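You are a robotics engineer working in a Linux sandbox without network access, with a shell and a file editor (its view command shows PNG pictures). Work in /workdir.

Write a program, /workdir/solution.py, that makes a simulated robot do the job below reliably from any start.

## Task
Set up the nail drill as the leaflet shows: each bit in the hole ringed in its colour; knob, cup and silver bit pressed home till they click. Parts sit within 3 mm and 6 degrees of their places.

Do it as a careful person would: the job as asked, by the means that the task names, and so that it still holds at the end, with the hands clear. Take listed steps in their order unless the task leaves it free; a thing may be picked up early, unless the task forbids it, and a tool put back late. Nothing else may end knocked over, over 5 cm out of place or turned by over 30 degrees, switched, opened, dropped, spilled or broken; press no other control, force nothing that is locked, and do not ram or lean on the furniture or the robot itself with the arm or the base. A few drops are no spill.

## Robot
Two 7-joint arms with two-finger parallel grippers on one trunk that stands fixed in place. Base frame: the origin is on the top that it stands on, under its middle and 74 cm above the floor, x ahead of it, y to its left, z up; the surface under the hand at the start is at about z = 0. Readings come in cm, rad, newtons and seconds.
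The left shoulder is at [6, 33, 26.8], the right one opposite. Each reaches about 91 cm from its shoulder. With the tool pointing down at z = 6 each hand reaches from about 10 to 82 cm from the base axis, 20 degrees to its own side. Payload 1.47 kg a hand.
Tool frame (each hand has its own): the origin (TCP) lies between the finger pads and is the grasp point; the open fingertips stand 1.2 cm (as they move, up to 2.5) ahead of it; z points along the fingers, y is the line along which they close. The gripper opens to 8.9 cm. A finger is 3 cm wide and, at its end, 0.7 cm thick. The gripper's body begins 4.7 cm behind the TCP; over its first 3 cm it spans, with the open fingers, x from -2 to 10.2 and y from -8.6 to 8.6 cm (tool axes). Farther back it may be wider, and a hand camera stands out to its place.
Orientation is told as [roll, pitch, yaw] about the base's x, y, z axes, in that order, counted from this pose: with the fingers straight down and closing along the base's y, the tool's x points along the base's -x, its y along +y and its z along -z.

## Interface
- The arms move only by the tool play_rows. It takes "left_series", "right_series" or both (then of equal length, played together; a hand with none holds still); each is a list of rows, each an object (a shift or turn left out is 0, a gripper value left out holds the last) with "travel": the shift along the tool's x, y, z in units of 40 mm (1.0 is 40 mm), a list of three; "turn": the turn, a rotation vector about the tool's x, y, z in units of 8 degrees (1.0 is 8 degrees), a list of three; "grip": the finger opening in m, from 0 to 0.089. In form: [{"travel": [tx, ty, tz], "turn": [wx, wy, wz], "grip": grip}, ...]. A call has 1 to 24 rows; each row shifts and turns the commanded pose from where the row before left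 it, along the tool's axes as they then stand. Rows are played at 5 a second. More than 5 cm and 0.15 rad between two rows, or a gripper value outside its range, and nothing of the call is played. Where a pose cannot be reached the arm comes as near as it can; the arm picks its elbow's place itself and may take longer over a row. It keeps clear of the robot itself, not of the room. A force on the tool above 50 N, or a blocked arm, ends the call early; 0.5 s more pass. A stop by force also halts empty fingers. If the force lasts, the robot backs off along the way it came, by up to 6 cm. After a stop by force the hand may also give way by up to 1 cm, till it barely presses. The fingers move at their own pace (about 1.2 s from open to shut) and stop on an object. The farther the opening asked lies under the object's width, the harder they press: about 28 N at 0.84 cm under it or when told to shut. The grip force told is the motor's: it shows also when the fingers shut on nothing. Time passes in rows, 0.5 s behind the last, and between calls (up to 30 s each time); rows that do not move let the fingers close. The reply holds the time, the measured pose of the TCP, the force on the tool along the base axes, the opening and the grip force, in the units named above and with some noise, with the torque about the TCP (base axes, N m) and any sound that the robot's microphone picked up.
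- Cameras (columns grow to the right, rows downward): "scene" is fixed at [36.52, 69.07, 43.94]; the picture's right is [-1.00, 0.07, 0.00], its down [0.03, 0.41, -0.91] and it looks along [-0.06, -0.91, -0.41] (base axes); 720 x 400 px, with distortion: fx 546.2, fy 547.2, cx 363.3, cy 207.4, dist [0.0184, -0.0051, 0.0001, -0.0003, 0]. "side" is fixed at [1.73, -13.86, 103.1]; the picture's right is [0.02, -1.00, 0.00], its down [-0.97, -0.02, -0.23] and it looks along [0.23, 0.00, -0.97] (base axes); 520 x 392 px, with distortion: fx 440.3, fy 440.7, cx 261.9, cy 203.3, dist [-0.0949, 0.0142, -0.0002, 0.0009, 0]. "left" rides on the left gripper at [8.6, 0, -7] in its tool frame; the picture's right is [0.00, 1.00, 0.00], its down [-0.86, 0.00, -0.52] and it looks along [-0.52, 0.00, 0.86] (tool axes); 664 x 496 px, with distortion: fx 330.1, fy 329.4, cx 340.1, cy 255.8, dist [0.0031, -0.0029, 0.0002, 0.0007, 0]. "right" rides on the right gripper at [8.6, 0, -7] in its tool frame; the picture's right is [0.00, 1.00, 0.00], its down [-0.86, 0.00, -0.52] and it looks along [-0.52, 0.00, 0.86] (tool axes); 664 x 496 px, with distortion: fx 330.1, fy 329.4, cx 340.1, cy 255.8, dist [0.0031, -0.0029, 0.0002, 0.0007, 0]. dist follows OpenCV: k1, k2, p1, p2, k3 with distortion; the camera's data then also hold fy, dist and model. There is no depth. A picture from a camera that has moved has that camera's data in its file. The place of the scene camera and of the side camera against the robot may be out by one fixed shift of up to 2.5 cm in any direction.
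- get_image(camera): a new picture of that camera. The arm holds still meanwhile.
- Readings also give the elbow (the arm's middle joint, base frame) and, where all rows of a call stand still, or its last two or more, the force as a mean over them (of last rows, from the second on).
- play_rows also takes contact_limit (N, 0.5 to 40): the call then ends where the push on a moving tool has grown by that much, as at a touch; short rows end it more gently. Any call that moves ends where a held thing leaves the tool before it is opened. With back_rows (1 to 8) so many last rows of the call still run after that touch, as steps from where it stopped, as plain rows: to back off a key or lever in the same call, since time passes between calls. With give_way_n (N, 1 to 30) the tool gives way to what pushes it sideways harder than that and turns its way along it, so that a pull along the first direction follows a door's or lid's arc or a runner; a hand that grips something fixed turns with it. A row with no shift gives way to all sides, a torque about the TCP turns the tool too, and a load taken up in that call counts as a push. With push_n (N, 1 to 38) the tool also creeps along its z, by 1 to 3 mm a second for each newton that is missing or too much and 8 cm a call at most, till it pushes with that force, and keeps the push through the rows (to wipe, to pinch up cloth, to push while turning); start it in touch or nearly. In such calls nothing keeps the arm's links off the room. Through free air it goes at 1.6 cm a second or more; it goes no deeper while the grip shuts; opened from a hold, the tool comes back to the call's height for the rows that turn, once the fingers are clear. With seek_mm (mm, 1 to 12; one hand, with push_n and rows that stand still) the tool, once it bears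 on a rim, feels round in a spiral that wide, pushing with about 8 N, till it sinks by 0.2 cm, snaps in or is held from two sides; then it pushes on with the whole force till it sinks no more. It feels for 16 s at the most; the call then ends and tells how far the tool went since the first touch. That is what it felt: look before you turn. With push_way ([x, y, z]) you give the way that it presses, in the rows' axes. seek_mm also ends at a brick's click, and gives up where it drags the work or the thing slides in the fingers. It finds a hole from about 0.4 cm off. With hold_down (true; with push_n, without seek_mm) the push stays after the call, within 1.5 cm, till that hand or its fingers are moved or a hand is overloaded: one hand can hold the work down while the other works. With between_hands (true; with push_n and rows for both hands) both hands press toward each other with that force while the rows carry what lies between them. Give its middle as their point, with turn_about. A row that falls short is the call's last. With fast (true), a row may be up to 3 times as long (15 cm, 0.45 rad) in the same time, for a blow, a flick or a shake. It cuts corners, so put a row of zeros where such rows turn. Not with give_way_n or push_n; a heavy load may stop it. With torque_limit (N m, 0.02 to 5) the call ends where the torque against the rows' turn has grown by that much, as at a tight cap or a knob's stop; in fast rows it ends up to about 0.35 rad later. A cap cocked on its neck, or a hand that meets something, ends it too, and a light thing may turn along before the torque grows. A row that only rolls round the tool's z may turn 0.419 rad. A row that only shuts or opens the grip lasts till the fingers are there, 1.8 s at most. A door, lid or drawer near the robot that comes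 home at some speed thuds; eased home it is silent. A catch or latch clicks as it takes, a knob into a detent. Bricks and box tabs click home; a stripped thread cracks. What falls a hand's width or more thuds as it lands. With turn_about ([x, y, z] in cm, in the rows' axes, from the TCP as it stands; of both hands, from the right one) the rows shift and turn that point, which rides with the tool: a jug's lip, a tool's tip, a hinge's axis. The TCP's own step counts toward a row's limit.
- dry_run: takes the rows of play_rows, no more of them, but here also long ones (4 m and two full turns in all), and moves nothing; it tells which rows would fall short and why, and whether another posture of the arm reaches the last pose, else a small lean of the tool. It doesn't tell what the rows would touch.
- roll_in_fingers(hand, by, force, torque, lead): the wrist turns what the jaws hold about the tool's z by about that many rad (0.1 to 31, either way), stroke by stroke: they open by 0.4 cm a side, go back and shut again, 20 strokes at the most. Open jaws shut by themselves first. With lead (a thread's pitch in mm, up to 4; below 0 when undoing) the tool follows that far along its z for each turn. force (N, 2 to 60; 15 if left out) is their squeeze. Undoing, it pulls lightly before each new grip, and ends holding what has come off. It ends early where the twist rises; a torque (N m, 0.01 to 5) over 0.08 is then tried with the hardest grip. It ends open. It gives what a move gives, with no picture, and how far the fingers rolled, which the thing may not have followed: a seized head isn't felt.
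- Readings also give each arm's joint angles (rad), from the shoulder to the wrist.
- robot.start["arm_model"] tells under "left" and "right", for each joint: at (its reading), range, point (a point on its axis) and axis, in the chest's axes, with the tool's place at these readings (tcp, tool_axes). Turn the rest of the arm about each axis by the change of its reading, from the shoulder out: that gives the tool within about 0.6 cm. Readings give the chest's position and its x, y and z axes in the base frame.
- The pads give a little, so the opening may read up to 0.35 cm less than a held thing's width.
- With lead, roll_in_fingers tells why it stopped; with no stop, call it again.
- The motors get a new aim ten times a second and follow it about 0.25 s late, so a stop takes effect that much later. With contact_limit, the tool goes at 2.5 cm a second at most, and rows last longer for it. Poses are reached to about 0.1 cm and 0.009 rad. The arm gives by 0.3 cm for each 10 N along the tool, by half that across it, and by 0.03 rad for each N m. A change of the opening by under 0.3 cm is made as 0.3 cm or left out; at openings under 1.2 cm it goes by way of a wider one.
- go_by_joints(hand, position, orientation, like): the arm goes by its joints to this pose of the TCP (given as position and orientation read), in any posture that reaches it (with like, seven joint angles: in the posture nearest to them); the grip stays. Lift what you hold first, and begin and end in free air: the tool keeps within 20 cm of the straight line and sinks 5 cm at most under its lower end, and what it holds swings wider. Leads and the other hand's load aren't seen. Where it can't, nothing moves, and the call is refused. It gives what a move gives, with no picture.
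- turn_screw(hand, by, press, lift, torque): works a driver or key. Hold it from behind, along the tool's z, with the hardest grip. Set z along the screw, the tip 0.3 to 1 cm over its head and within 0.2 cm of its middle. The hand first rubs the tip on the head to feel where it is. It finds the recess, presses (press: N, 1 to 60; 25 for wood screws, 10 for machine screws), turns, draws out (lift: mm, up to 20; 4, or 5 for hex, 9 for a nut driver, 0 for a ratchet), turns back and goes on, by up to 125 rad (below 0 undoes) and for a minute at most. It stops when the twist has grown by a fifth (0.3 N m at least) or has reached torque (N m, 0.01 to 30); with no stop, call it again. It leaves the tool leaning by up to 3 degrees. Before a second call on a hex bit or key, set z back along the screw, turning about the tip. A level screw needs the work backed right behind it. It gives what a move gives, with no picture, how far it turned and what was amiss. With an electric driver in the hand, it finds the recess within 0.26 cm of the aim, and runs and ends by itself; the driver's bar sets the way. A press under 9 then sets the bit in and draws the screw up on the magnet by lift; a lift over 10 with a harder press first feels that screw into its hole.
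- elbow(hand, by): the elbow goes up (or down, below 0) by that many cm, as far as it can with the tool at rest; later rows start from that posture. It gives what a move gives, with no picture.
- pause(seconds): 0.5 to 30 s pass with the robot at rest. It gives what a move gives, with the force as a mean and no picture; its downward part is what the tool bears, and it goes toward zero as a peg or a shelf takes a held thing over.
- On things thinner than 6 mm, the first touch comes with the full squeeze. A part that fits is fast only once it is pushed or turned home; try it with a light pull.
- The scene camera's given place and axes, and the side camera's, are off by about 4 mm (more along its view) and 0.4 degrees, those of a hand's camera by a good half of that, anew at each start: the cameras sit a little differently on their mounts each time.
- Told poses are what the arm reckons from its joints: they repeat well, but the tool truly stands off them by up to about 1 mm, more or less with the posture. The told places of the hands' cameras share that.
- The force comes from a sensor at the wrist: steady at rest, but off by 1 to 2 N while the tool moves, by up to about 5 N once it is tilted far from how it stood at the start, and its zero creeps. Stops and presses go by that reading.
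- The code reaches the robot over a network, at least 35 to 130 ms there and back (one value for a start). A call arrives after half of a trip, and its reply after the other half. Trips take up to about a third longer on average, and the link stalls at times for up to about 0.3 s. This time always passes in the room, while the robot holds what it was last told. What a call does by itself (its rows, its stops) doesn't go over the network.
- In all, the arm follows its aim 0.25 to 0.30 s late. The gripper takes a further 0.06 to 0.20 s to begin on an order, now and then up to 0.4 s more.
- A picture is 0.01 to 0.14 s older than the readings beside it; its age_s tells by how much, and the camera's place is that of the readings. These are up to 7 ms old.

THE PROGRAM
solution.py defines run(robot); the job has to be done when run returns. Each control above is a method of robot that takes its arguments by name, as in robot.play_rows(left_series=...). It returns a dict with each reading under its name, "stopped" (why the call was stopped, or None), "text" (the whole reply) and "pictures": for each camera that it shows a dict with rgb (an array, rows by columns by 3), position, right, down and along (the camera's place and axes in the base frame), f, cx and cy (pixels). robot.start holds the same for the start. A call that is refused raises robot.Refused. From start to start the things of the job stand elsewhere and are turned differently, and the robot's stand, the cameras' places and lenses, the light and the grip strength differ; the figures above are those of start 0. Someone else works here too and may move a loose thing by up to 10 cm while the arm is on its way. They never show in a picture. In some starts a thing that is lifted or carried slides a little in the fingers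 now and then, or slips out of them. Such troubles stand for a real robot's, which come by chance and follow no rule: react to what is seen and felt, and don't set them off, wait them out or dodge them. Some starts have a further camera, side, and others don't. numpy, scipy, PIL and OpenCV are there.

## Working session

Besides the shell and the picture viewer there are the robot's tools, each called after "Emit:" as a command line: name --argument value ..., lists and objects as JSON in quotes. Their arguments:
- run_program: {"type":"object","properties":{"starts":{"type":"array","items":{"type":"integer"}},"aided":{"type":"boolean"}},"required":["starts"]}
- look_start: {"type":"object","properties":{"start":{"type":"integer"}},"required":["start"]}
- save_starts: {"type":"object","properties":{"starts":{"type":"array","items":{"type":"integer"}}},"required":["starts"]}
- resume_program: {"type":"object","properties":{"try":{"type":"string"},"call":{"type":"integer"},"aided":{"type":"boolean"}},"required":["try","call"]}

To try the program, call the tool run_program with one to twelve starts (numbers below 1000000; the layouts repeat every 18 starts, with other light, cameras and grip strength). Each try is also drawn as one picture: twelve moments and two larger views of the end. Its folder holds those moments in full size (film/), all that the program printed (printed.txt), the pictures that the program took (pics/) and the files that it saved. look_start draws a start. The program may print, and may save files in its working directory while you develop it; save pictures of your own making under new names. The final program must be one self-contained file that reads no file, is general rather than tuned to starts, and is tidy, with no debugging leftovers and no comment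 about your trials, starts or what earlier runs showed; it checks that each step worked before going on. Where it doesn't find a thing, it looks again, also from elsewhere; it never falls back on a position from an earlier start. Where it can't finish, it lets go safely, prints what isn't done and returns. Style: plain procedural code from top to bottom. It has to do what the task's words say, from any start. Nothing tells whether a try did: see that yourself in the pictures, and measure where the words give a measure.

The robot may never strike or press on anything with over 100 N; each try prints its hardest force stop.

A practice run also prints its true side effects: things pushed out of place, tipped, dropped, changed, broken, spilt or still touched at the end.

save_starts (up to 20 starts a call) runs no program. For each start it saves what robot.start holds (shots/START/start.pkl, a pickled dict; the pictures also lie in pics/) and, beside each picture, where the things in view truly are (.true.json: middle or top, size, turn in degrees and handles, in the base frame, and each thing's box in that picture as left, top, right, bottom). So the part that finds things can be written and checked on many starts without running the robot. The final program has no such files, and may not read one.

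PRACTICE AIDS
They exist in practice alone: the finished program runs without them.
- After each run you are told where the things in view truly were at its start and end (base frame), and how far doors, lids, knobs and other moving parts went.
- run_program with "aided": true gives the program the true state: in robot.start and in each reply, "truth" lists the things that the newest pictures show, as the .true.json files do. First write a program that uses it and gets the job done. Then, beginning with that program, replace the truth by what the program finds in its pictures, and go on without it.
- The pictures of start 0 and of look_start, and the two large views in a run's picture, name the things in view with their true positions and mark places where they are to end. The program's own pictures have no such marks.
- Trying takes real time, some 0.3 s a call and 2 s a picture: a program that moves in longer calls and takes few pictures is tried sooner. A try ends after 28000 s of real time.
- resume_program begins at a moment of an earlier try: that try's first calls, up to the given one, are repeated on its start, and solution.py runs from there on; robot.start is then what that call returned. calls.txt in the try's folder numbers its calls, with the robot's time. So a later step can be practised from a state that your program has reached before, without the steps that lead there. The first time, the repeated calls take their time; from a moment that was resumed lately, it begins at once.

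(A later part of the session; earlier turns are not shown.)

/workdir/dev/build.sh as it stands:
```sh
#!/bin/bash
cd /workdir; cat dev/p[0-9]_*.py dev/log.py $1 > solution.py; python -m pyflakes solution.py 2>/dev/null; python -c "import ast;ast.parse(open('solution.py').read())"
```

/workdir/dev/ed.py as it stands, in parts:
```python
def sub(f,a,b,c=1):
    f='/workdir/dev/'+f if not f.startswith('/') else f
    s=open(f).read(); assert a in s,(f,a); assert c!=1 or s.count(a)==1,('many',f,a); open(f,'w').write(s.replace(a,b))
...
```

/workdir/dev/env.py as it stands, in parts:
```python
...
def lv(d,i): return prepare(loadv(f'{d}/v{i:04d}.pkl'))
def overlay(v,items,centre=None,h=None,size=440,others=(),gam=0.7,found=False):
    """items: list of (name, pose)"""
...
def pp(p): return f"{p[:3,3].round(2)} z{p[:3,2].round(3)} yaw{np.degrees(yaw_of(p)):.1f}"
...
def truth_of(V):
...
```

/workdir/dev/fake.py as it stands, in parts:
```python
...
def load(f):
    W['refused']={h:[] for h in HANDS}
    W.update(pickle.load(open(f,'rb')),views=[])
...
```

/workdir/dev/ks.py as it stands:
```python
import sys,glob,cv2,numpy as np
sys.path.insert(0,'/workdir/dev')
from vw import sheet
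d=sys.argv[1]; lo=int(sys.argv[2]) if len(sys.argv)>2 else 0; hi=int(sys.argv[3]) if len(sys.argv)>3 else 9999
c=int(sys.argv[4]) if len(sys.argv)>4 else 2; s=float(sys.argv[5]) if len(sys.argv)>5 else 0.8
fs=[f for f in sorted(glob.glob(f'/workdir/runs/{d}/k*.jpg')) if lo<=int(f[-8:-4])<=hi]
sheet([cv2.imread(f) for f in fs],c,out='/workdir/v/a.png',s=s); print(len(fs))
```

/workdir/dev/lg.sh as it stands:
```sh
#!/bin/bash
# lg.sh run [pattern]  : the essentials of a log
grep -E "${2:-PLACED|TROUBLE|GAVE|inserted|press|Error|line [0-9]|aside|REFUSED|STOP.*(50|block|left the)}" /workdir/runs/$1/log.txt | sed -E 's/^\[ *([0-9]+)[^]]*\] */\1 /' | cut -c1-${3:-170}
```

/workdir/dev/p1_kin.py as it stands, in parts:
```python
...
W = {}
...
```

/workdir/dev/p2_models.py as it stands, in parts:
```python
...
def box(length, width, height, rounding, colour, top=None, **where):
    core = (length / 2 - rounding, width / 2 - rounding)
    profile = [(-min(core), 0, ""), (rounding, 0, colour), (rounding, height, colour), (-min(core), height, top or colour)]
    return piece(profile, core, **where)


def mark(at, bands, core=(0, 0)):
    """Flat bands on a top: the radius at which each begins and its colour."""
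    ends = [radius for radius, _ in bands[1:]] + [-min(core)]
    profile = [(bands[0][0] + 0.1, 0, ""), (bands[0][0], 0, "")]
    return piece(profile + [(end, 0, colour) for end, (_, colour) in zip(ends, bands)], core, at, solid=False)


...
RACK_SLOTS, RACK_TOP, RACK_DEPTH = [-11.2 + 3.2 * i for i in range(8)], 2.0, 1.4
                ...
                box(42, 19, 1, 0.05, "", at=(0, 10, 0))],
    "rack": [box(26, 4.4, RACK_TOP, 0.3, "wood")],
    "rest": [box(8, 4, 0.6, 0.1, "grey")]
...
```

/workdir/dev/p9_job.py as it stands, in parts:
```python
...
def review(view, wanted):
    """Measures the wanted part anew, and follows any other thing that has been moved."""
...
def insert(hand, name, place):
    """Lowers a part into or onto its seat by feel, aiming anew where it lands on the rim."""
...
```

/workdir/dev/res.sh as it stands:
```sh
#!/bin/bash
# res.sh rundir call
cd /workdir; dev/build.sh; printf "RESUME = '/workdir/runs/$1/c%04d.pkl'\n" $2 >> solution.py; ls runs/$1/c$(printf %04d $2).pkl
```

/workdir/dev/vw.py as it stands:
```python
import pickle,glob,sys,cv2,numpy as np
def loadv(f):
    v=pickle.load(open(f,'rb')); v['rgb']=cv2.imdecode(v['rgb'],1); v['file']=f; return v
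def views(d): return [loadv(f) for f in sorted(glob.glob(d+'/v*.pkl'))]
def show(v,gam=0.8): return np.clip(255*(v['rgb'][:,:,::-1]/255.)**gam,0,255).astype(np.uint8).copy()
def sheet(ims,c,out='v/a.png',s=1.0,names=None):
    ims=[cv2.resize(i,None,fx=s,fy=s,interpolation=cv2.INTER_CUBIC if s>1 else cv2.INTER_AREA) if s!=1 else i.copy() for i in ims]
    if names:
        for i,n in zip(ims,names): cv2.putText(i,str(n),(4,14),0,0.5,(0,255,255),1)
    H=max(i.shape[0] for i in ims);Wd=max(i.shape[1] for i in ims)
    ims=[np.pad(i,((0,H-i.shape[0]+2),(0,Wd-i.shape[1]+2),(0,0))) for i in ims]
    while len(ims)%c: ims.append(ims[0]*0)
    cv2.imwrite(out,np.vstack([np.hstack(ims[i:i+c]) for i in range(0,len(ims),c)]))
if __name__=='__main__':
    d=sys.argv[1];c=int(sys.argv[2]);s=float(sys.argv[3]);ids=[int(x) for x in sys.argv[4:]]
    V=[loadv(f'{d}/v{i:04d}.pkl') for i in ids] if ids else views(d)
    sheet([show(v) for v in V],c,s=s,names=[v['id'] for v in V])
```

```bash
cd /workdir && cat dev/p3_plan.py; cat dev/env.py
```

```text
# ---------------------------------------------------------------- what is in the way

def slab(pose, size, rounding=0.0):
    """A box with rounded upright edges that stands on the pose's origin."""
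    half = np.array(size, float) / 2
    return np.r_[inv(pose @ frame(half * Z))[:3].ravel(), half, rounding]


def post(foot, head, radius):
    axis = np.subtract(head, foot)
    return slab(axis_frame(foot, axis), (2 * radius, 2 * radius, np.linalg.norm(axis)), radius)


TRUNK = [post((-0.7, 0, 0), (-0.7, 0, 5.2), 5.4), post((-0.7, 0, 5), (-0.7, 0, 7), 4.2),
         slab(frame((-2.2, 0, 6.8)), (19.6, 5.6, 3.8), 0.5), post((-0.5, 0, 9), (-17, 0, 70), 2.2),
         post((-6.2, 0, 30), (-17, 0, 70), 5),
         slab(frame((-15, 0, 64)), (20, 26, 22), 3)]
TRUNK += [part for y in (-33, 33) for part in (
    post((6, y, 0), (6, y, 1.4), 6.5), post((6, y, 0), (6, y, 17), 4.8), slab(frame((-1, y, 0)), (6, 6, 8)))]


def gaps(points, slabs):
    """The distance from each point to the nearest slab."""
    slabs = np.array(slabs, np.float32)
    flat = points.reshape(-1, 3).astype(np.float32)
    x, y, z = (np.abs(flat @ slabs[:, 4 * i:4 * i + 3].T + slabs[:, 4 * i + 3]) - slabs[:, 12 + i] for i in range(3))
    x, y = x + slabs[:, 15], y + slabs[:, 15]
    side = np.sqrt(np.maximum(x, 0) ** 2 + np.maximum(y, 0) ** 2) + np.minimum(np.maximum(x, y), 0) - slabs[:, 15]
    gap = np.sqrt(np.maximum(side, 0) ** 2 + np.maximum(z, 0) ** 2) + np.minimum(np.maximum(side, z), 0)
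    return gap.min(1).reshape(points.shape[:-1])


def obstacles(skip=()):
    """The trunk, the wall and the things that are known, as slabs."""
    slabs = TRUNK + W["walls"]
    for name, pose in list(W["at"].items()) + [(name, W["tool"][hand] @ grip) for hand, (name, grip) in W["held"].items()]:
        if name not in skip:
            slabs += slabs_of(name, pose)
    return slabs


def hand_slabs(tool, width):
    """A hand with its fingers and its camera, as slabs."""
    slabs = [slab(tool @ frame((0, 0, -21)), (7, 12, 16.4), 3), slab(tool @ frame((-4.4, 0, -14)), (3.8, 6, 7), 1),
             slab(tool @ frame((9, 0, -10.8)), (5, 4, 5.8), 1), slab(tool @ frame((5, 0, -11.7)), (5, 2.2, 3.2), 1)]
    for finger in finger_poses(width):
        joints = apply(tool @ finger, [(0, -4.2, 0.9), (0, -6, 2.8), (0, -7.6, 5 - 0.08 * width - 0.013 * width ** 2)])
        slabs += slabs_of("finger", tool @ finger) + [post(joints[0], joints[1], 1.4), post(joints[1], joints[2], 1.5)]
    return slabs


def occluders(skip=()):
    """What can hide a thing from a camera."""
    return TRUNK + [one for name, pose in W["at"].items() if name not in skip + ("hood",) for one in slabs_of(name, pose)]


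def other_hand(hand):
    return HANDS[1 - HANDS.index(hand)]


def robot_balls(hand, q):
    """Centres and radii of the balls that cover an arm with its open hand."""
    links = link_poses(hand, q)
    balls = np.vstack([BODY_BALLS, [(0, y, z, 2.6) for y in (-5.5, 5.5) for z in (-4.5, -0.5)]])
    centres = np.concatenate([arm_balls(hand, links), apply(links[:, 6] @ W["arm"][hand]["tool"], balls[:, :3])], 1)
    return centres, np.r_[ARM_BALLS[:, 4], balls[:, 3]]


def ball_gaps(centres, radii, others, other_radii):
    apart = np.sum(centres ** 2, -1)[..., None] + np.sum(others ** 2, -1)[..., None, :]
    apart -= 2 * centres @ np.swapaxes(others, -1, -2)
    return (np.sqrt(np.maximum(apart, 0)) - radii[:, None] - other_radii).min((-1, -2))


def arm_room(hand, q, slabs, other=None):
    """The least gap of the arm's links to things, to the other arm and to its own hand."""
    centres, radii = robot_balls(hand, q)
    link = np.r_[ARM_BALLS[:, 0], np.full(len(radii) - len(ARM_BALLS), 7)]
    moving, near, far = (link > 2) & (link < 7), link < 4, link > 5
    room = (np.minimum(gaps(centres[:, moving], slabs), centres[:, moving, 2]) - radii[moving]).min(1)
    room = np.minimum(room, ball_gaps(centres[:, far], radii[far], centres[:, near], radii[near]))
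    others, other_radii = robot_balls(other_hand(hand), W["q"][other_hand(hand)] if other is None else other)
    return np.minimum(room, ball_gaps(centres, radii, others.reshape(-1, 3), np.tile(other_radii, len(others))) - 2)


def hand_gaps(tools, width, slabs):
    """The least gaps of the gripper's body and of the fingers at many tool poses."""
    balls = hand_balls(width)
    slabs = np.array(slabs)
    near = [gaps(tools[:, :3, 3], [one]).min() < 24 for one in slabs]
    centres = apply(tools, balls[:, :3])
    gap = np.minimum(gaps(centres, slabs[near]) if any(near) else 9, centres[..., 2] + 0.15) - balls[:, 3]
    return gap[:, :len(BODY_BALLS)].min(1), gap[:, len(BODY_BALLS):].min(1)


def free_room(hand, q, slabs):
    """The least gap of the arm, the hand and its load."""
    tools = tool_poses(hand, q)
    room = np.minimum(arm_room(hand, q, slabs) - 1, np.minimum(*hand_gaps(tools, W["width"][hand], slabs)))
    if W["held"].get(hand):
        name, grip = W["held"][hand]
        points = apply(tools @ grip, model(name)["skin"])
        room = np.minimum(room, np.minimum(gaps(points, slabs), points[..., 2]).min(1) - 0.5)
    return room


# ---------------------------------------------------------------- planning

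def hand_costs(paths, width, slabs):
    """How cramped the hand is along each path of tool poses; infinite where it does not fit."""
    ends = paths[:, -2:]
    nearly = shifted(ends[:, 1], 1.5 * unit(ends[:, 0, :3, 3] - ends[:, 1, :3, 3] + 1e-9))
    halfway = shifted(ends[:, 1], (ends[:, 0, :3, 3] - ends[:, 1, :3, 3]) / 2)
    tools = np.concatenate([paths, nearly[:, None], halfway[:, None]], 1)
    body, fingers = (gap.reshape(len(paths), -1) for gap in hand_gaps(tools.reshape(-1, 4, 4), width, slabs))
    start = np.minimum(body[:, 0], fingers[:, 0])
    body, fingers = body.min(1), fingers.min(1)
    cost = np.clip(1 - body / 2.5, 0, 1) ** 2 * 3 + np.clip(1 - fingers / 0.5, 0, 1) ** 2 * 3
    return np.where((body > 0.4) & (fingers > 0.05) & (start > 1.2), cost + np.clip(3 - start, 0, 3) / 2, np.inf)


def postures(hand, paths, slabs, other=None):
    """For each path of tool poses, the cost of the best posture that follows it, and that posture at its start."""
    low, high = W["arm"][hand]["range"]
    guesses = first_guesses(hand, paths[:, -1])
    guesses = np.concatenate([guesses, np.tile(W["q"][hand], (len(paths), 1, 1))], 1)
    count = guesses.shape[1]
    q, index = guesses.reshape(-1, 7), np.arange(len(paths) * count)
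    cost = np.zeros(len(q))
    for step in range(paths.shape[1]):
        before = q
        q, arrived = solve(hand, paths[index // count, -1 - step], q, 7 if step else 16)
        arrived &= (np.abs(q - before).max(1) < 0.9) | (step == 0)
        q, index, cost = q[arrived], index[arrived], cost[arrived]
        if not len(q):
            break
        room = arm_room(hand, q, slabs, other)
        strain = np.sum(np.clip(1 - np.minimum(q - low, high - q) / 0.4, 0, 1) ** 2, 1) * 3
        strain += np.clip(1 - room / 5, 0, 1) ** 2 * 4 + 0.25 * np.abs(q[:, 2]) + 0.15 * np.abs(q[:, 4])
        strain += np.clip(0.95 - q[:, 3], 0, 1) * 3 + np.clip(0.35 - np.abs(q[:, 5]), 0, 1) * 4
        fits = (room > 1.0) & (q[:, 3] > 0.5)
        q, index, cost = q[fits], index[fits], np.maximum(cost, strain)[fits]
        if not len(q):
            break
    costs, found = np.full(len(paths) * count, np.inf), np.zeros((len(paths) * count, 7))
    costs[index], found[index] = cost + 0.06 * np.linalg.norm(q - W["q"][hand], axis=1), q
    best = costs.reshape(-1, count).argmin(1) + count * np.arange(len(paths))
    return costs[best], found[best]


def sweep(a, b):
    return np.linspace(a, b, 2 + int(np.abs(b - a).sum() / 0.07))


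def route(hand, goal):
    """Postures that lead to the goal through free air, or None; a tree of free moves grows from either end."""
    start, slabs, dice = W["q"][hand], obstacles(W["held"].get(hand, ())[:1]), W["dice"]
    ends = np.array([start, goal])
    end_room = free_room(hand, ends, slabs) - 0.3
    refused = np.reshape(W["refused"][hand], (-1, 7))
    berth = np.minimum(0.6, 0.9 * np.linalg.norm(ends[:, None] - refused, axis=2).min(0))

    def advance(a, b):
        steps = sweep(a, b)
        for first in range(0, len(steps), 30):
            q = steps[first:first + 30]
            need = np.minimum(2.5, (end_room + 4 * np.linalg.norm(q[:, None] - ends, axis=2)).min(1))
            shunned = (np.linalg.norm(q[:, None] - refused, axis=2) < berth).any(1)
            tight = np.flatnonzero((free_room(hand, q, slabs) < need) | shunned)
            if len(tight):
                return steps[int(0.7 * max(0, first + tight[0] - 1))], False
        return b, True

    def grow(tree, aim):
        way = min(tree, key=lambda way: np.linalg.norm((way[-1] - aim) * (1, 1, 0.8, 1, 0.5, 0.6, 0.3)))
        q, arrived = advance(way[-1], aim)
        if arrived or np.abs(q - way[-1]).max() > 0.04:
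            tree.append(way + [q])
        return arrived

    trees = [[start]], [[goal]]
    lifts = np.array([[7 * Z, -7 * tool[:3, 2], 16 * Z] for tool in tool_poses(hand, ends)]).transpose(1, 0, 2).reshape(-1, 3)
    aims = solve(hand, shifted(tool_poses(hand, np.tile(ends, (3, 1))), lifts), np.tile(ends, (3, 1)), 8)[0]
    spread = start + dice.random((400, 1)) * (goal - start) - 0.3 * np.eye(7)[1]
    spread += dice.normal(0, np.linspace(0.2, 1, 400)[:, None], (400, 7))
    spread = np.clip(spread, *(W["arm"][hand]["range"] + [[0.15], [-0.15]]))
    aims = np.vstack([ends, aims, [W["park"].get(hand, start)] * 2, spread[(free_room(hand, spread, slabs) > 5) & (spread[:, 3] > 0.6)][:150]])
    for count, aim in enumerate(aims):
        one, other = trees[count % 2], trees[1 - count % 2]
        grow(one, aim)
        if grow(other, one[-1][-1]):
            way, short = trees[0][-1] + trees[1][-1][-2::-1], [0]
            while short[-1] < len(way) - 1:
                skips = (i for i in range(len(way) - 1, short[-1] + 1, -1) if advance(way[short[-1]], way[i])[1])
                short.append(next(skips, short[-1] + 1))
            return [way[i] for i in short[1:]]
    return None


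# ---------------------------------------------------------------- moving

class Trouble(Exception):
    """A step did not work; its text says why."""


def note(reply):
    """Takes over the readings of a reply."""
    for hand in HANDS:
        turn = Rotation.from_euler("xyz", reply[hand + "_orientation"]).as_matrix() @ TOOL_DOWN
        W["tool"][hand] = frame(reply[hand + "_position"], turn)
        W["q"][hand] = np.array(reply[hand + "_joint angles"])
        W["width"][hand] = float(np.clip(reply[hand + "_width"], 0, OPEN))
    heard = reply.get("text", "").partition("heard:")[2].partition("\n")[0]
    W["clicks"] += "snap" in heard or "click" in heard
    return reply


def rows_between(a, b, step):
    count = int(np.ceil(max(np.linalg.norm(b[:3, 3] - a[:3, 3]) / step,
                            np.linalg.norm(turn_between(a, b)) / min(0.13, step / 12), 1)))
    rows = []
    for i in range(count):
        change = inv(between(a, b, i / count)) @ between(a, b, (i + 1) / count)
        rows.append({"travel": (change[:3, 3] / 4).tolist(),
                     "turn": (turn_between(np.eye(4), change) / np.radians(8)).tolist()})
    return rows


def play(hand, rows, **options):
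    """Plays rows until they end or something stops them."""
    for first in range(0, len(rows), 24):
        reply = note(W["robot"].play_rows(**{hand + "_series": rows[first:first + 24]}, **options))
        if reply["stopped"]:
            break
    return reply


def move(hand, *legs, width=None, **options):
    """Straight moves; each leg is a tool pose and the length of its rows."""
    rows, pose = [], W["tool"][hand]
    for goal, step in legs:
        rows += rows_between(pose, goal, step)
        pose = goal
    if width is not None:
        rows[0]["grip"] = float(width) / 100
    return play(hand, rows, **options)


def set_width(hand, width):
    return play(hand, [{"grip": float(np.clip(width, 0, OPEN)) / 100}])


def swing(hand, goal, halvings=3):
    """One move by joints, halved where the tool would stray from its straight line or the arm refuses it."""
    q = sweep(W["q"][hand], goal)
    tools = tool_poses(hand, q)
    places = tools[:, :3, 3]
    stray = np.linalg.norm(places - np.linspace(places[0], places[-1], len(q)), axis=1).max()
    if not halvings or stray < 15 and places[:, 2].min() > min(places[0, 2], places[-1, 2]) - 3:
        angles = Rotation.from_matrix(tools[-1, :3, :3] @ TOOL_DOWN).as_euler("xyz")
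        try:
            reply = note(W["robot"].go_by_joints(hand=hand, position=places[-1].tolist(), orientation=angles.tolist(),
                                                 like=goal.tolist()))
            if reply["stopped"]:
                raise Trouble(f"the {hand} arm was stopped on its way: {reply['stopped']}")
            if np.abs(W["q"][hand] - goal).max() < 0.7:
                return True
            halvings = 0
        except W["robot"].Refused:
            pass
        if not halvings:
            W["refused"][hand].append(goal)
            return False
    return swing(hand, q[len(q) // 2], halvings - 1) and swing(hand, goal, halvings - 1)


def travel(hand, goal):
    """Brings an arm through free air to a posture."""
    there = np.abs(tool_poses(hand, goal)[0] - W["tool"][hand])
    if np.abs(goal - W["q"][hand]).max() < 0.15 and there[:3, 3].max() < 0.25 and there[:3, :3].max() < 0.02:
        return
    for _ in range(4):
        way = route(hand, goal)
        if way is None:
            break
        if all(swing(hand, q) for q in way):
            return
    raise Trouble(f"the {hand} arm has no free way")
import sys,os,pickle,glob,time,json
sys.path.insert(0,'/workdir/dev')
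for _f in sorted(glob.glob('/workdir/dev/p[0-9]_*.py')): exec(compile(open(_f).read(),_f,'exec'))
from vw import *
np.set_printoptions(precision=3,suppress=True,linewidth=180)
class _R: pass
def setup(layout=0):
    r=_R(); r.start=pickle.load(open(f'/workdir/shots/{layout%18}/start.pkl','rb')); begin(r)
setup(0)
def oldview(f,hand,width=8.87):
    p=pickle.load(open(f,'rb')); cam=told_camera(p)
    return prepare(dict(hand=hand,rgb=p['rgb'],tool=cam@inv(W['told mount'][hand]),camera=cam,focal=np.array([p['f'],p['fy']]),centre=np.array([p['cx'],p['cy']]),dist=p['dist'],width=width,id=os.path.basename(f)[:-4]))
_prep=prepare
def prepare(v):
    if 'other hand' not in v:
        o=other_hand(v['hand']);v['other hand']=hand_slabs(tool_poses(o,v['q'][o])[0],8.9) if 'q' in v else []
    return _prep(v)
def log(*a): pass
def lv(d,i): return prepare(loadv(f'{d}/v{i:04d}.pkl'))
def overlay(v,items,centre=None,h=None,size=440,others=(),gam=0.7,found=False):
    """items: list of (name, pose)"""
    P=[(n,p,contours(v,n,p,others)) for n,p in items]
    if centre is None:
        n,p=items[0]; u=project(v,apply(p,model(n)['skin'])); centre=(u.min(0)+u.max(0))/2
        if h is None: h=max(14,(u.max(0)-u.min(0)).max()*0.62)
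    s=size/(2*h)
    M=np.array([[s,0,size/2-s*centre[0]],[0,s,size/2-s*centre[1]]])
    im=cv2.warpAffine(show(v,gam),M,(size,size),flags=cv2.INTER_CUBIC)
    for n,p,(loc,st) in P:
        if not len(loc): continue
        a=project(v,apply(p,loc-st*0.22))@M[:,:2].T+M[:,2]; b=project(v,apply(p,loc+st*0.22))@M[:,:2].T+M[:,2]
        for x,y in zip(a,b): cv2.line(im,tuple(int(t*16) for t in x),tuple(int(t*16) for t in y),(0,255,0),1,cv2.LINE_AA,4)
    return im
def pp(p): return f"{p[:3,3].round(2)} z{p[:3,2].round(3)} yaw{np.degrees(yaw_of(p)):.1f}"
TN={'bit block':'block','green bullet bit':'green bit','yellow barrel bit':'yellow bit','blue ball bit':'blue bit','red drum bit':'red bit','wire brush':'brush','orange sanding sleeve':'orange sleeve','purple sanding sleeve':'purple sleeve','clear hood':'hood','drill handpiece':'handpiece','speed knob':'knob','charging cup':'cup','bit strip':'rack','pink cone bit':'pink bit','white flame bit':'white bit','handpiece rest':'rest','silver carbide bit':'silver bit','nail drill leaflet':'leaflet'}
def true_pose(x):
    n=TN[x['name']]; R=rot(Z*np.radians(x['yaw']))@rot(X*np.radians(x['tilt'] if x['tilt']>10 else 0))
    if n=='leaflet': return n,frame(x['centre'],R)@frame((0,-x['size'][1]/2,-x['size'][2]/2))
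    p=frame(x['centre'],R)@frame((0,0,-x['size'][2]/2))
    if x['tilt']==0 and x['foot_top_z'][0]==0: p[2,3]=0
    return n,p
def truth_of(V):
    T={}
    for v in V:
        for x in v.get('truth') or []:
            if x['name'] not in TN: print('unknown',x);continue
            n,p=true_pose(x)
            if 'sleeve' in n:
                k=[m for m in T if m.startswith(n) and np.linalg.norm(T[m][:3,3]-p[:3,3])<1]
                n=k[0] if k else n+' '+str(1+sum(m.startswith(n) for m in T))
            T.setdefault(n,p)
    return T
```

```bash
cd /workdir && python - <<'E'
import sys; sys.path.insert(0,'dev')
from ed import *
sub('dev/p2_models.py','''    "rack": [box(26, 4.4, RACK_TOP, 0.3, "wood")],''','''    "rack": [box(26, 4.4, RACK_TOP, 0.3, "wood")] + [mark((x, 0, RACK_TOP), [(0.31, "funnel")]) for x in RACK_SLOTS[1:-1]],''')
E
cat dev/ed.py; cat > dev/t22.py <<'E'
exec(open('/workdir/dev/env.py').read())
d='/workdir/runs/017_start0'
c=pickle.load(open(d+'/c0521.pkl','rb')); W.update(c)
v=lv(d,527); T=truth_of([v]); print('true',pp(T['rack']),pp(T['silver bit']))
print('prior',pp(W['at']['rack']),pp(W['at']['silver bit']))
def log(*a): print(*a)
review(v,'silver bit'); print(pp(W['at']['rack']))
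cv2.imwrite('/workdir/v/a.png',overlay(v,[('rack',W['at']['rack']),('silver bit',W['at']['silver bit'])],size=700,centre=(330,250),h=330))
E
python dev/t22.py
```

```text
def sub(f,a,b,c=1):
    f='/workdir/dev/'+f if not f.startswith('/') else f
    s=open(f).read(); assert a in s,(f,a); assert c!=1 or s.count(a)==1,('many',f,a); open(f,'w').write(s.replace(a,b))
def cut(f,a,b,new):
    """replace from the start of a up to the start of b"""
    f='/workdir/dev/'+f if not f.startswith('/') else f; s=open(f).read(); i=s.index(a); j=s.index(b,i+1) if b else len(s); open(f,'w').write(s[:i]+new+s[j:])Traceback (most recent call last):
  File "<stdin>", line 3, in <module>
  File "/workdir/dev/ed.py", line 3, in sub
    s=open(f).read(); assert a in s,(f,a); assert c!=1 or s.count(a)==1,('many',f,a); open(f,'w').write(s.replace(a,b))
      ~~~~^^^
FileNotFoundError: [Errno 2] No such file or directory: '/workdir/dev/dev/p2_models.py'
Traceback (most recent call last):
  File "/workdir/dev/t22.py", line 4, in <module>
    v=lv(d,527); T=truth_of([v]); print('true',pp(T['rack']),pp(T['silver bit']))
                                                  ~^^^^^^^^
KeyError: 'rack'
```

```bash
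cd /workdir && python - <<'E'
import sys; sys.path.insert(0,'dev')
from ed import *
sub('p2_models.py','''    "rack": [box(26, 4.4, RACK_TOP, 0.3, "wood")],''','''    "rack": [box(26, 4.4, RACK_TOP, 0.3, "wood")] + [mark((x, 0, RACK_TOP), [(0.31, "funnel")]) for x in RACK_SLOTS[1:-1]],''')
E
sed -i "s/T=truth_of(\[v\]); print('true'.*/T=truth_of([v]); print({k:pp(p) for k,p in T.items()})/" dev/t22.py; python dev/t22.py
```

```text
{'block': '[ 32.5 -11.2   4.4] z[0. 0. 1.] yaw-90.0', 'green bit': '[34.1  -5.5   4.95] z[0. 0. 1.] yaw133.0', 'yellow bit': '[32.33 -5.68  6.9 ] z[ 0.485 -0.875  0.   ] yaw29.0', 'pink bit': '[ 33.9  -11.2    4.95] z[0. 0. 1.] yaw158.0', 'blue bit': '[31.   -5.5   4.95] z[0. 0. 1.] yaw90.0', 'white bit': '[30.9 -8.2  4.9] z[0. 0. 1.] yaw22.0', 'red bit': '[ 30.9  -11.2    4.95] z[0. 0. 1.] yaw15.0', 'brush': '[26.5 -4.9  3.2] z[0. 0. 1.] yaw68.0', 'orange sleeve 1': '[ 33.9  -17.1    6.45] z[0. 0. 1.] yaw-124.0', 'orange sleeve 2': '[ 34.   -14.2    6.45] z[0. 0. 1.] yaw146.0', 'purple sleeve 1': '[ 31.   -14.1    6.45] z[0. 0. 1.] yaw59.0', 'purple sleeve 2': '[ 31.   -17.     6.45] z[0. 0. 1.] yaw-7.0', 'hood': '[ 32.5  -11.2    5.05] z[0. 0. 1.] yaw-90.0', 'handpiece': '[ 32.9 -23.6   4.6] z[0. 0. 1.] yaw-35.0', 'knob': '[ 26.7  -23.5    5.15] z[0. 0. 1.] yaw180.0', 'cup': '[ 32.9 -23.5   4.2] z[0. 0. 1.] yaw-75.0'}
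prior [36.29 14.32 -0.01] z[0. 0. 1.] yaw91.1 [36.21 15.89  0.59] z[ 0.016 -0.031  0.999] yaw91.1
review rack [0.755] [5.931] [36.29 14.32 -0.01] z[0. 0. 1.] yaw91.1 -> [36.33 14.25  0.  ] z[0. 0. 1.] yaw91.1
  rack silver bit [0.41]
recheck silver bit 0.41 [36.25 15.82  0.6 ] z[ 0.016 -0.031  0.999] yaw91.1 -> [36.34 15.76  0.6 ] z[-0.006  0.03   1.   ] yaw91.1
[36.33 14.25  0.  ] z[0. 0. 1.] yaw91.1
```

```bash
cd /workdir && dev/res.sh 014_start0 470
```

```text
runs/014_start0/c0470.pkl
```

Emit:
resume_program --try "014_start0" --call 470 --aided true

```text
start 0: the program ran to its end; ended at 902 s after 66 calls; force stops 0; side effects: none; picture: runs/018_start0/film.png
truly, at the start (base frame, cm): bit block middle [19.1, 13.6, 1.7], turned -96.0 degrees; green bullet bit middle [36.4, 12.8, 3.0], turned 91.0 degrees; yellow barrel bit middle [36.2, 22.4, 2.8], turned 91.0 degrees; pink cone bit middle [36.5, 6.4, 2.8], turned 91.0 degrees; blue ball bit middle [6.2, -7.1, 0.4], turned 63.0 degrees; white flame bit middle [36.4, 9.6, 2.8], turned 91.0 degrees; red drum bit middle [62.1, 4.4, 0.6], turned -24.0 degrees; wire brush middle [36.5, 3.3, 3.7], turned 91.0 degrees; orange sanding sleeve middle [39.8, -20.1, 1.0], turned 155.0 degrees; orange sanding sleeve middle [19.6, -16.3, 1.0], turned 48.0 degrees; purple sanding sleeve middle [15.2, -20.1, 1.0], turned 161.0 degrees; purple sanding sleeve middle [22.6, -47.7, 1.0], turned 38.0 degrees; clear hood middle [46.0, 12.8, 2.8], turned -81.0 degrees; drill handpiece middle [38.2, -36.1, 1.8], turned -21.0 degrees; speed knob middle [17.9, -52.0, 0.9], turned 120.0 degrees; charging cup middle [14.1, -8.6, 1.8], turned -48.0 degrees
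truly, at the end (base frame, cm): bit block middle [32.5, -11.2, 6.1], turned -90.0 degrees; green bullet bit middle [34.1, -5.5, 7.3], turned 133.0 degrees; yellow barrel bit middle [33.4, -7.6, 6.9], turned 29.0 degrees; pink cone bit middle [33.9, -11.2, 7.1], turned 158.0 degrees; blue ball bit middle [31.0, -5.5, 6.8], turned 90.0 degrees; white flame bit middle [30.9, -8.2, 7.1], turned 22.0 degrees; red drum bit middle [30.9, -11.2, 6.8], turned 15.0 degrees; wire brush middle [26.5, -4.9, 6.3], turned 68.0 degrees; orange sanding sleeve middle [33.9, -17.0, 7.4], turned -124.0 degrees; orange sanding sleeve middle [34.0, -14.2, 7.4], turned 146.0 degrees; purple sanding sleeve middle [31.0, -14.1, 7.4], turned 59.0 degrees; purple sanding sleeve middle [31.0, -17.0, 7.4], turned -7.0 degrees; clear hood middle [32.5, -11.2, 7.8], turned -90.0 degrees; drill handpiece middle [32.9, -23.5, 10.6], turned -146.0 degrees; speed knob middle [26.7, -23.5, 6.0], turned 180.0 degrees; charging cup middle [32.9, -23.5, 6.4], turned -75.0 degrees
The nail drill is set up.
```

```bash
cd /workdir && dev/lg.sh 018_start0 "PLACED|TROUBLE|inserted|press|plan |part vs|heard|recheck" 260; cat runs/018_start0/printed.txt | tail -5; ls runs/018_start0 | head -50 | tr '\n' ' '
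```

```text
470 plan handpiece right 1.2 [-1.67  0.    7.5 ] z[ 0.56  0.   -0.83] yaw180.0
475 recheck handpiece 0.52 [ 40.3  -30.65   1.79] z[-0.36 -0.93  0.  ] yaw-20.9 -> [ 40.29 -30.72   1.77] z[-0.37 -0.93  0.  ] yaw-21.5
489 part vs seat 0.54 [0.13 0.16 8.11] z[0. 0. 1.] yaw-157.3
493 part vs seat 0.65 [-0.03  0.03  4.76] z[ 0.   -0.01  1.  ] yaw-157.4
495 inserted to 0.06 short 0.0 of 4 [ 0.01 -0.03  0.06] z[0. 0. 1.] yaw-157.3
497 part vs seat 0.69 [-0.05 -0.02  0.03] z[ 0.01 -0.    1.  ] yaw-157.3
501 PLACED handpiece 0.69 [-0.02 -0.01  0.05] z[-0.01  0.    1.  ] yaw-157.3
501 plan silver bit right 0.1 [-0.    0.    5.24] z[ 0.  0. -1.] yaw180.0
508 recheck silver bit 0.42 [36.22 15.94  0.61] z[ 0.02 -0.03  1.  ] yaw91.0 -> [36.38 15.97  0.61] z[-0.04 -0.02  1.  ] yaw91.1
519 part vs seat 0.69 [0.13 0.01 6.06] z[-0.02 -0.02  1.  ] yaw0.2
523 part vs seat 0.67 [0.04 0.07 2.39] z[-0.  0.  1.] yaw0.3
524 inserted to 0.29 short 0.0 of 1.5 [-0.02 -0.05  0.29] z[0. 0. 1.] yaw0.3
526 part vs seat 0.79 [-0.01  0.04  0.26] z[ 0.01 -0.01  1.  ] yaw0.3
527 play r 8 {'push_n': 25, 'push_way': [-0.02614199468631968, 0.01224524240588429, 0.9995832382309349]} [33.13, -23.35, 19.13] F [-1.5, -0.8, 20.6] w 0.64 g 27.3   ['heard: snap']
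527 pressed 25 to -1.22 ['heard: snap']
531 PLACED silver bit 0.75 [ 0.    0.01 -0.12] z[ 0. -0.  1.] yaw0.3
The nail drill is set up.
c0470.pkl c0501.pkl calls.txt film film.png k0489.jpg k0493.jpg k0497.jpg k0501.jpg k0519.jpg k0523.jpg k0526.jpg k0531.jpg log.txt pics printed.txt solution.py v0475.pkl v0488.pkl v0489.pkl v0492.pkl v0493.pkl v0496.pkl v0497.pkl v0500.pkl v0501.pkl v0508.pkl v0518.pkl v0519.pkl v0522.pkl v0523.pkl v0525.pkl v0526.pkl v0530.pkl v0531.pkl 
```

View /workdir/runs/018_start0/film.png

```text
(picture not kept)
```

```bash
cd /workdir && cat > dev/t23.py <<'E'
exec(open('/workdir/dev/env.py').read())
d='/workdir/runs/018_start0'
for i in (508,518,519,525,526,530,531):
    v=loadv(f'{d}/v{i:04d}.pkl')
    print(i,[(x['name'],x['centre'],x['size'],x['foot_top_z']) for x in v['truth'] if 'silver' in x['name'] or 'handp' in x['name']])
E
python dev/t23.py; python dev/ks.py 018_start0 519 531 2 0.8; grep -n "52[4-9]" runs/018_start0/calls.txt | cut -c1-200 | head; sed -n '/^\[ 524/,/^\[ 529/p' runs/018_start0/log.txt | grep play | cut -c1-250
```

```text
508 [('drill handpiece', [32.8, -23.5, 10.6], [2.4, 2.4, 12.0], [4.6, 16.6])]
518 [('drill handpiece', [32.8, -23.5, 10.6], [2.4, 2.4, 12.0], [4.6, 16.6])]
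519 [('drill handpiece', [32.8, -23.5, 10.6], [2.4, 2.4, 12.0], [4.6, 16.6])]
525 [('drill handpiece', [32.8, -23.5, 10.6], [2.4, 2.4, 12.0], [4.6, 16.6])]
526 [('drill handpiece', [32.8, -23.5, 10.6], [2.4, 2.4, 12.0], [4.6, 16.6])]
530 [('drill handpiece', [32.9, -23.5, 10.6], [2.4, 2.4, 12.0], [4.6, 16.6])]
531 [('drill handpiece', [32.9, -23.5, 10.6], [2.4, 2.4, 12.0], [4.6, 16.6])]
4
306:306 525.3 s play_rows
307:307 525.3 s get_image
308:308 525.5 s get_image
309:309 528.6 s go_by_joints
524:524 880.9 s play_rows
525:525 881.0 s get_image
526:526 881.1 s get_image
527:527 883.9 s play_rows
528:528 885.6 s play_rows
529:529 887.4 s play_rows
[ 524  880.9   176 cpu  11]     play r 19 {'contact_limit': 7} [32.7, -23.53, 20.61] F [0.3, -0.1, 0.7] w 0.67 g 27.3  STOP stopped in row 19 (right hand): the force on the tool changed by as much as was asked; the 
[ 527  883.9   189 cpu  12]     play r 8 {'push_n': 25, 'push_way': [-0.02614199468631968, 0.01224524240588429, 0.9995832382309349]} [33.13, -23.35, 19.13] F [-1.5, -0.8, 20.6] w 0.64 g 27.3   ['heard: snap']
[ 528  885.6   194 cpu  12]     play r 1  [33.15, -23.34, 19.19] F [-0.9, -0.1, 3.0] w 1.39 g 0.0   
[ 529  887.4   197 cpu  12]     play r 6  [32.71, -23.55, 22.87] F [0.0, -0.1, -0.5] w 1.39 g 0.1   
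```

View /workdir/v/a.png

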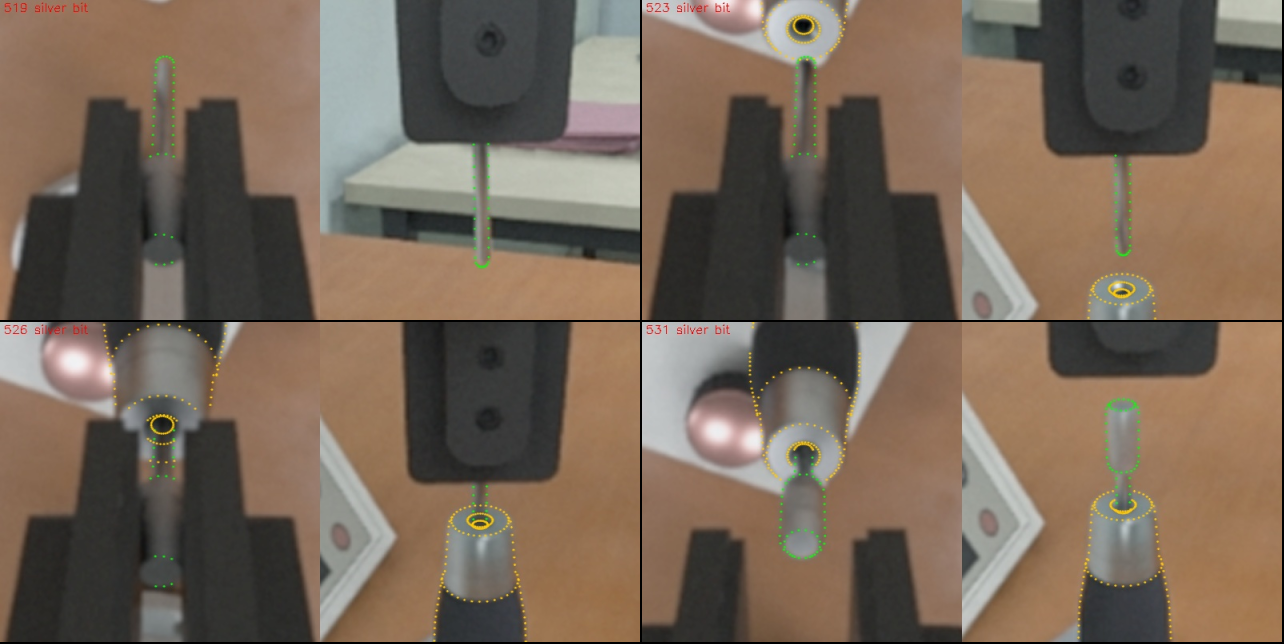

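```bash
cd /workdir && grep -B1 -A3 "push_n': 2[05]\|push_n': 3" runs/014_start0/log.txt | grep -v "look\|track" | sed -E "s/'push_way[^}]*//" | cut -c1-200; grep "^\[ 53[0-9]" runs/018_start0/log.txt | grep "go_b\|look" | cut -c1-220; grep "go_b" runs/018_start0/log.txt | tail -12 | cut -c1-200; cat runs/018_start0/printed.txt
```

```text
[ 388  654.5   751 cpu  66]   inserted to 0.1 short 0.02 of 0.9 [-0.02  0.04  0.1 ] z[-0.01  0.    1.  ] yaw-90.4
[ 389  656.7   756 cpu  66]     play r 8 {'push_n': 25, } [27.3, -23.46, 7.82] F [-8.0, -3.4, 25.2] w 2.81 g 27.5   ['heard: snap']
[ 389  656.7   756 cpu  66]   press ["right joints allow a turn about the tool's z of: [2.967, -4.189]", 'heard: snap']
[ 389  656.7   756 cpu  66]   pressed to -0.22
[ 390  658.3   759 cpu  66]     play r 1  [27.29, -23.46, 7.82] F [0.5, 0.6, 0.9] w 3.48 g 0.0   
--
[ 465  781.7   917 cpu  83]   inserted to 0.49 short 0.0 of 1 [-0.03 -0.01  0.49] z[ 0.01 -0.    1.  ] yaw179.9
[ 466  783.9   922 cpu  83]     play r 8 {'push_n': 25, } [32.82, -24.57, 8.07] F [4.2, -2.1, 24.0] w 3.48 g 27.6   ['heard: snap']
[ 466  783.9   922 cpu  83]   press ["right joints allow a turn about the tool's z of: [5.934, -1.571]", 'heard: snap']
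[ 466  783.9   922 cpu  83]   pressed to -0.15
[ 467  786.0   926 cpu  83]     play r 1  [32.83, -24.57, 8.1] F [1.3, 0.4, -2.7] w 4.29 g 0.0   
[ 530  887.4   199 cpu  12]     look right [ 32.64 -23.61  22.86] z[ 0.02  0.01 -1.  ] yaw22.7
[ 531  887.4   200 cpu  12]     look left [ 29.13 -12.56  18.21] z[ 0.3  -0.95 -0.11] yaw-72.6
[ 532  890.2   204 cpu  13]     go_b l 0  [30.52, -8.64, 16.5] F [0.3, -6.2, -5.1] w 6.35 g 0.0  dq0.03 q[-0.2  0.9  1.   2.8 -0.3 -1.2 -0.9]  
[ 533  892.5   206 cpu  13]     go_b l 0  [63.31, 20.79, 45.58] F [1.7, -6.9, -5.2] w 6.35 g 0.1  dq0.03 q[-0.5  0.4  0.7  2.3 -0.3 -1.3 -1.2]  
[ 534  895.8   209 cpu  13]     go_b l 0  [60.77, 49.4, 38.51] F [1.5, -1.5, -0.1] w 6.35 g 0.0  dq0.04 q[-0.6 -0.2  0.3  2.3 -0.2  0.2 -1.8]  
[ 535  898.2   211 cpu  13]     go_b l 0  [21.96, 49.96, 37.96] F [0.0, -0.4, 0.0] w 6.35 g 0.0  dq0.07 q[-0.7 -0.8 -0.1  2.3 -0.   1.7 -2.3]  
[ 536  901.8   215 cpu  14]     go_b r 0  [22.0, -49.93, 38.02] F [0.1, 0.0, -0.3] w 1.39 g 0.1  dq0.07 q[-0.7 -0.8 -0.1  2.3 -0.   1.7 -2.3]  
[ 506  850.5   118 cpu   8]     go_b r 0  [34.38, -22.95, 25.57] F [1.5, 2.1, 1.0] w 2.29 g 0.1  dq0.00 q[ 0.3 -0.1  0.1  2.  -0.   1.8 -0. ]  
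[ 507  853.1   120 cpu   8]     go_b r 0  [36.44, 15.53, 10.28] F [0.3, 0.0, -0.1] w 2.29 g 0.2  dq0.03 q[ 1.   0.5 -0.   1.8  0.   0.9 -0.2]  
[ 513  863.1   137 cpu   9]     go_b r 0  [32.58, -23.59, 26.38] F [0.1, 0.2, -0.2] w 0.67 g 27.3  dq0.01 q[ 0.3 -0.7  0.   2.5 -0.   1.3 -0. ]  
[ 514  866.6   143 cpu   9]     go_b l 0  [54.23, 42.16, 36.01] F [1.0, -0.6, 0.5] w 6.35 g 0.1  dq0.03 q[-0.5 -0.4  0.3  2.3 -0.3  0.6 -1.9]  
[ 515  868.6   146 cpu   9]     go_b l 0  [56.25, 1.33, 36.24] F [1.0, -4.6, -3.4] w 6.35 g 0.1  dq0.08 q[-0.3 -0.   0.7  2.4 -0.4 -0.5 -1.6]  
[ 516  871.4   150 cpu   9]     go_b l 0  [28.2, -9.11, 18.51] F [-0.1, -6.3, -4.8] w 6.35 g 0.0  dq0.07 q[-0.2  1.   1.1  2.8 -0.3 -1.3 -0.9]  
[ 517  872.4   151 cpu   9]     go_b l 0  [29.17, -12.54, 18.18] F [-0.2, -6.4, -5.1] w 6.35 g 0.1  dq0.04 q[-0.1  1.1  1.1  2.7 -0.3 -1.3 -0.9]  
[ 532  890.2   204 cpu  13]     go_b l 0  [30.52, -8.64, 16.5] F [0.3, -6.2, -5.1] w 6.35 g 0.0  dq0.03 q[-0.2  0.9  1.   2.8 -0.3 -1.2 -0.9]  
[ 533  892.5   206 cpu  13]     go_b l 0  [63.31, 20.79, 45.58] F [1.7, -6.9, -5.2] w 6.35 g 0.1  dq0.03 q[-0.5  0.4  0.7  2.3 -0.3 -1.3 -1.2]  
[ 534  895.8   209 cpu  13]     go_b l 0  [60.77, 49.4, 38.51] F [1.5, -1.5, -0.1] w 6.35 g 0.0  dq0.04 q[-0.6 -0.2  0.3  2.3 -0.2  0.2 -1.8]  
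[ 535  898.2   211 cpu  13]     go_b l 0  [21.96, 49.96, 37.96] F [0.0, -0.4, 0.0] w 6.35 g 0.0  dq0.07 q[-0.7 -0.8 -0.1  2.3 -0.   1.7 -2.3]  
[ 536  901.8   215 cpu  14]     go_b r 0  [22.0, -49.93, 38.02] F [0.1, 0.0, -0.3] w 1.39 g 0.1  dq0.07 q[-0.7 -0.8 -0.1  2.3 -0.   1.7 -2.3]  
The nail drill is set up.
```

```bash
cd /workdir && grep "^\[ 3\(8[6-9]\|9[0-3]\)\|^\[ 46[4-9]" runs/014_start0/log.txt | grep "play\|look" | sed -E "s/'push_way[^}]*//" | cut -c1-170; sed -n 524,530p runs/018_start0/calls.txt; ls runs/018_start0/pics | tail -5;  grep "^\[ 52[2-9]" runs/018_start0/log.txt | grep "play\|look" | sed -E "s/'push_way[^}]*//" | cut -c1-170
```

```text
[ 386  649.3   741 cpu  65]     look left [ 16.74 -11.61  18.03] z[ 0.46 -0.65 -0.6 ] yaw-167.9
[ 387  649.3   743 cpu  65]     look right [ 27.11 -23.58   9.73] z[-0.24  0.   -0.97] yaw0.0
[ 388  654.5   751 cpu  66]     play r 16 {'contact_limit': 7} [27.24, -23.49, 8.14] F [0.3, 0.7, 1.6] w 2.81 g 27.7  STOP stopped in row 16 (right hand): the force on th
[ 389  656.7   756 cpu  66]     play r 8 {'push_n': 25, } [27.3, -23.46, 7.82] F [-8.0, -3.4, 25.2] w 2.81 g 27.5   ['heard: snap']
[ 390  658.3   759 cpu  66]     play r 1  [27.29, -23.46, 7.82] F [0.5, 0.6, 0.9] w 3.48 g 0.0   
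[ 391  660.1   760 cpu  66]     play r 6  [27.24, -23.51, 12.08] F [0.6, 0.7, 0.5] w 3.48 g 0.0   
[ 392  660.1   762 cpu  66]     look left [ 16.73 -11.62  18.03] z[ 0.46 -0.65 -0.6 ] yaw-167.9
[ 393  660.1   763 cpu  66]     look right [ 27.2  -23.55  12.07] z[-0.25 -0.   -0.97] yaw-0.0
[ 464  777.5   907 cpu  82]     look right [ 32.97 -24.83   9.89] z[ 0.    0.99 -0.1 ] yaw90.3
[ 465  781.7   917 cpu  83]     play r 16 {'contact_limit': 7} [32.86, -24.74, 8.73] F [1.5, 0.7, -2.4] w 3.48 g 27.8  STOP stopped in row 13 (right hand): the force on t
[ 466  783.9   922 cpu  83]     play r 8 {'push_n': 25, } [32.82, -24.57, 8.07] F [4.2, -2.1, 24.0] w 3.48 g 27.6   ['heard: snap']
[ 467  786.0   926 cpu  83]     play r 1  [32.83, -24.57, 8.1] F [1.3, 0.4, -2.7] w 4.29 g 0.0   
[ 468  787.8   928 cpu  83]     play r 6  [32.84, -24.68, 12.17] F [1.1, 0.2, -2.6] w 4.29 g 0.1   
[ 469  787.8   929 cpu  83]     look left [ 23.55 -16.76  22.41] z[ 0.42 -0.3  -0.86] yaw144.3
524 880.9 s play_rows
525 881.0 s get_image
526 881.1 s get_image
527 883.9 s play_rows
528 885.6 s play_rows
529 887.4 s play_rows
530 887.5 s get_image
581_left.png
585_right.json
585_right.png
586_left.json
586_left.png
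[ 522  876.0   162 cpu  10]     look right [ 32.65 -23.7   22.69] z[ 0.02  0.01 -1.  ] yaw22.7
[ 523  876.0   164 cpu  10]     look left [ 29.13 -12.56  18.22] z[ 0.3  -0.95 -0.11] yaw-72.6
[ 524  880.9   176 cpu  11]     play r 19 {'contact_limit': 7} [32.7, -23.53, 20.61] F [0.3, -0.1, 0.7] w 0.67 g 27.3  STOP stopped in row 19 (right hand): the force on t
[ 525  880.9   178 cpu  11]     look right [ 32.65 -23.6   20.62] z[ 0.02  0.02 -1.  ] yaw22.7
[ 526  880.9   179 cpu  11]     look left [ 29.13 -12.55  18.22] z[ 0.3  -0.95 -0.11] yaw-72.7
[ 527  883.9   189 cpu  12]     play r 8 {'push_n': 25, } [33.13, -23.35, 19.13] F [-1.5, -0.8, 20.6] w 0.64 g 27.3   ['heard: snap']
[ 528  885.6   194 cpu  12]     play r 1  [33.15, -23.34, 19.19] F [-0.9, -0.1, 3.0] w 1.39 g 0.0   
[ 529  887.4   197 cpu  12]     play r 6  [32.71, -23.55, 22.87] F [0.0, -0.1, -0.5] w 1.39 g 0.1   
```

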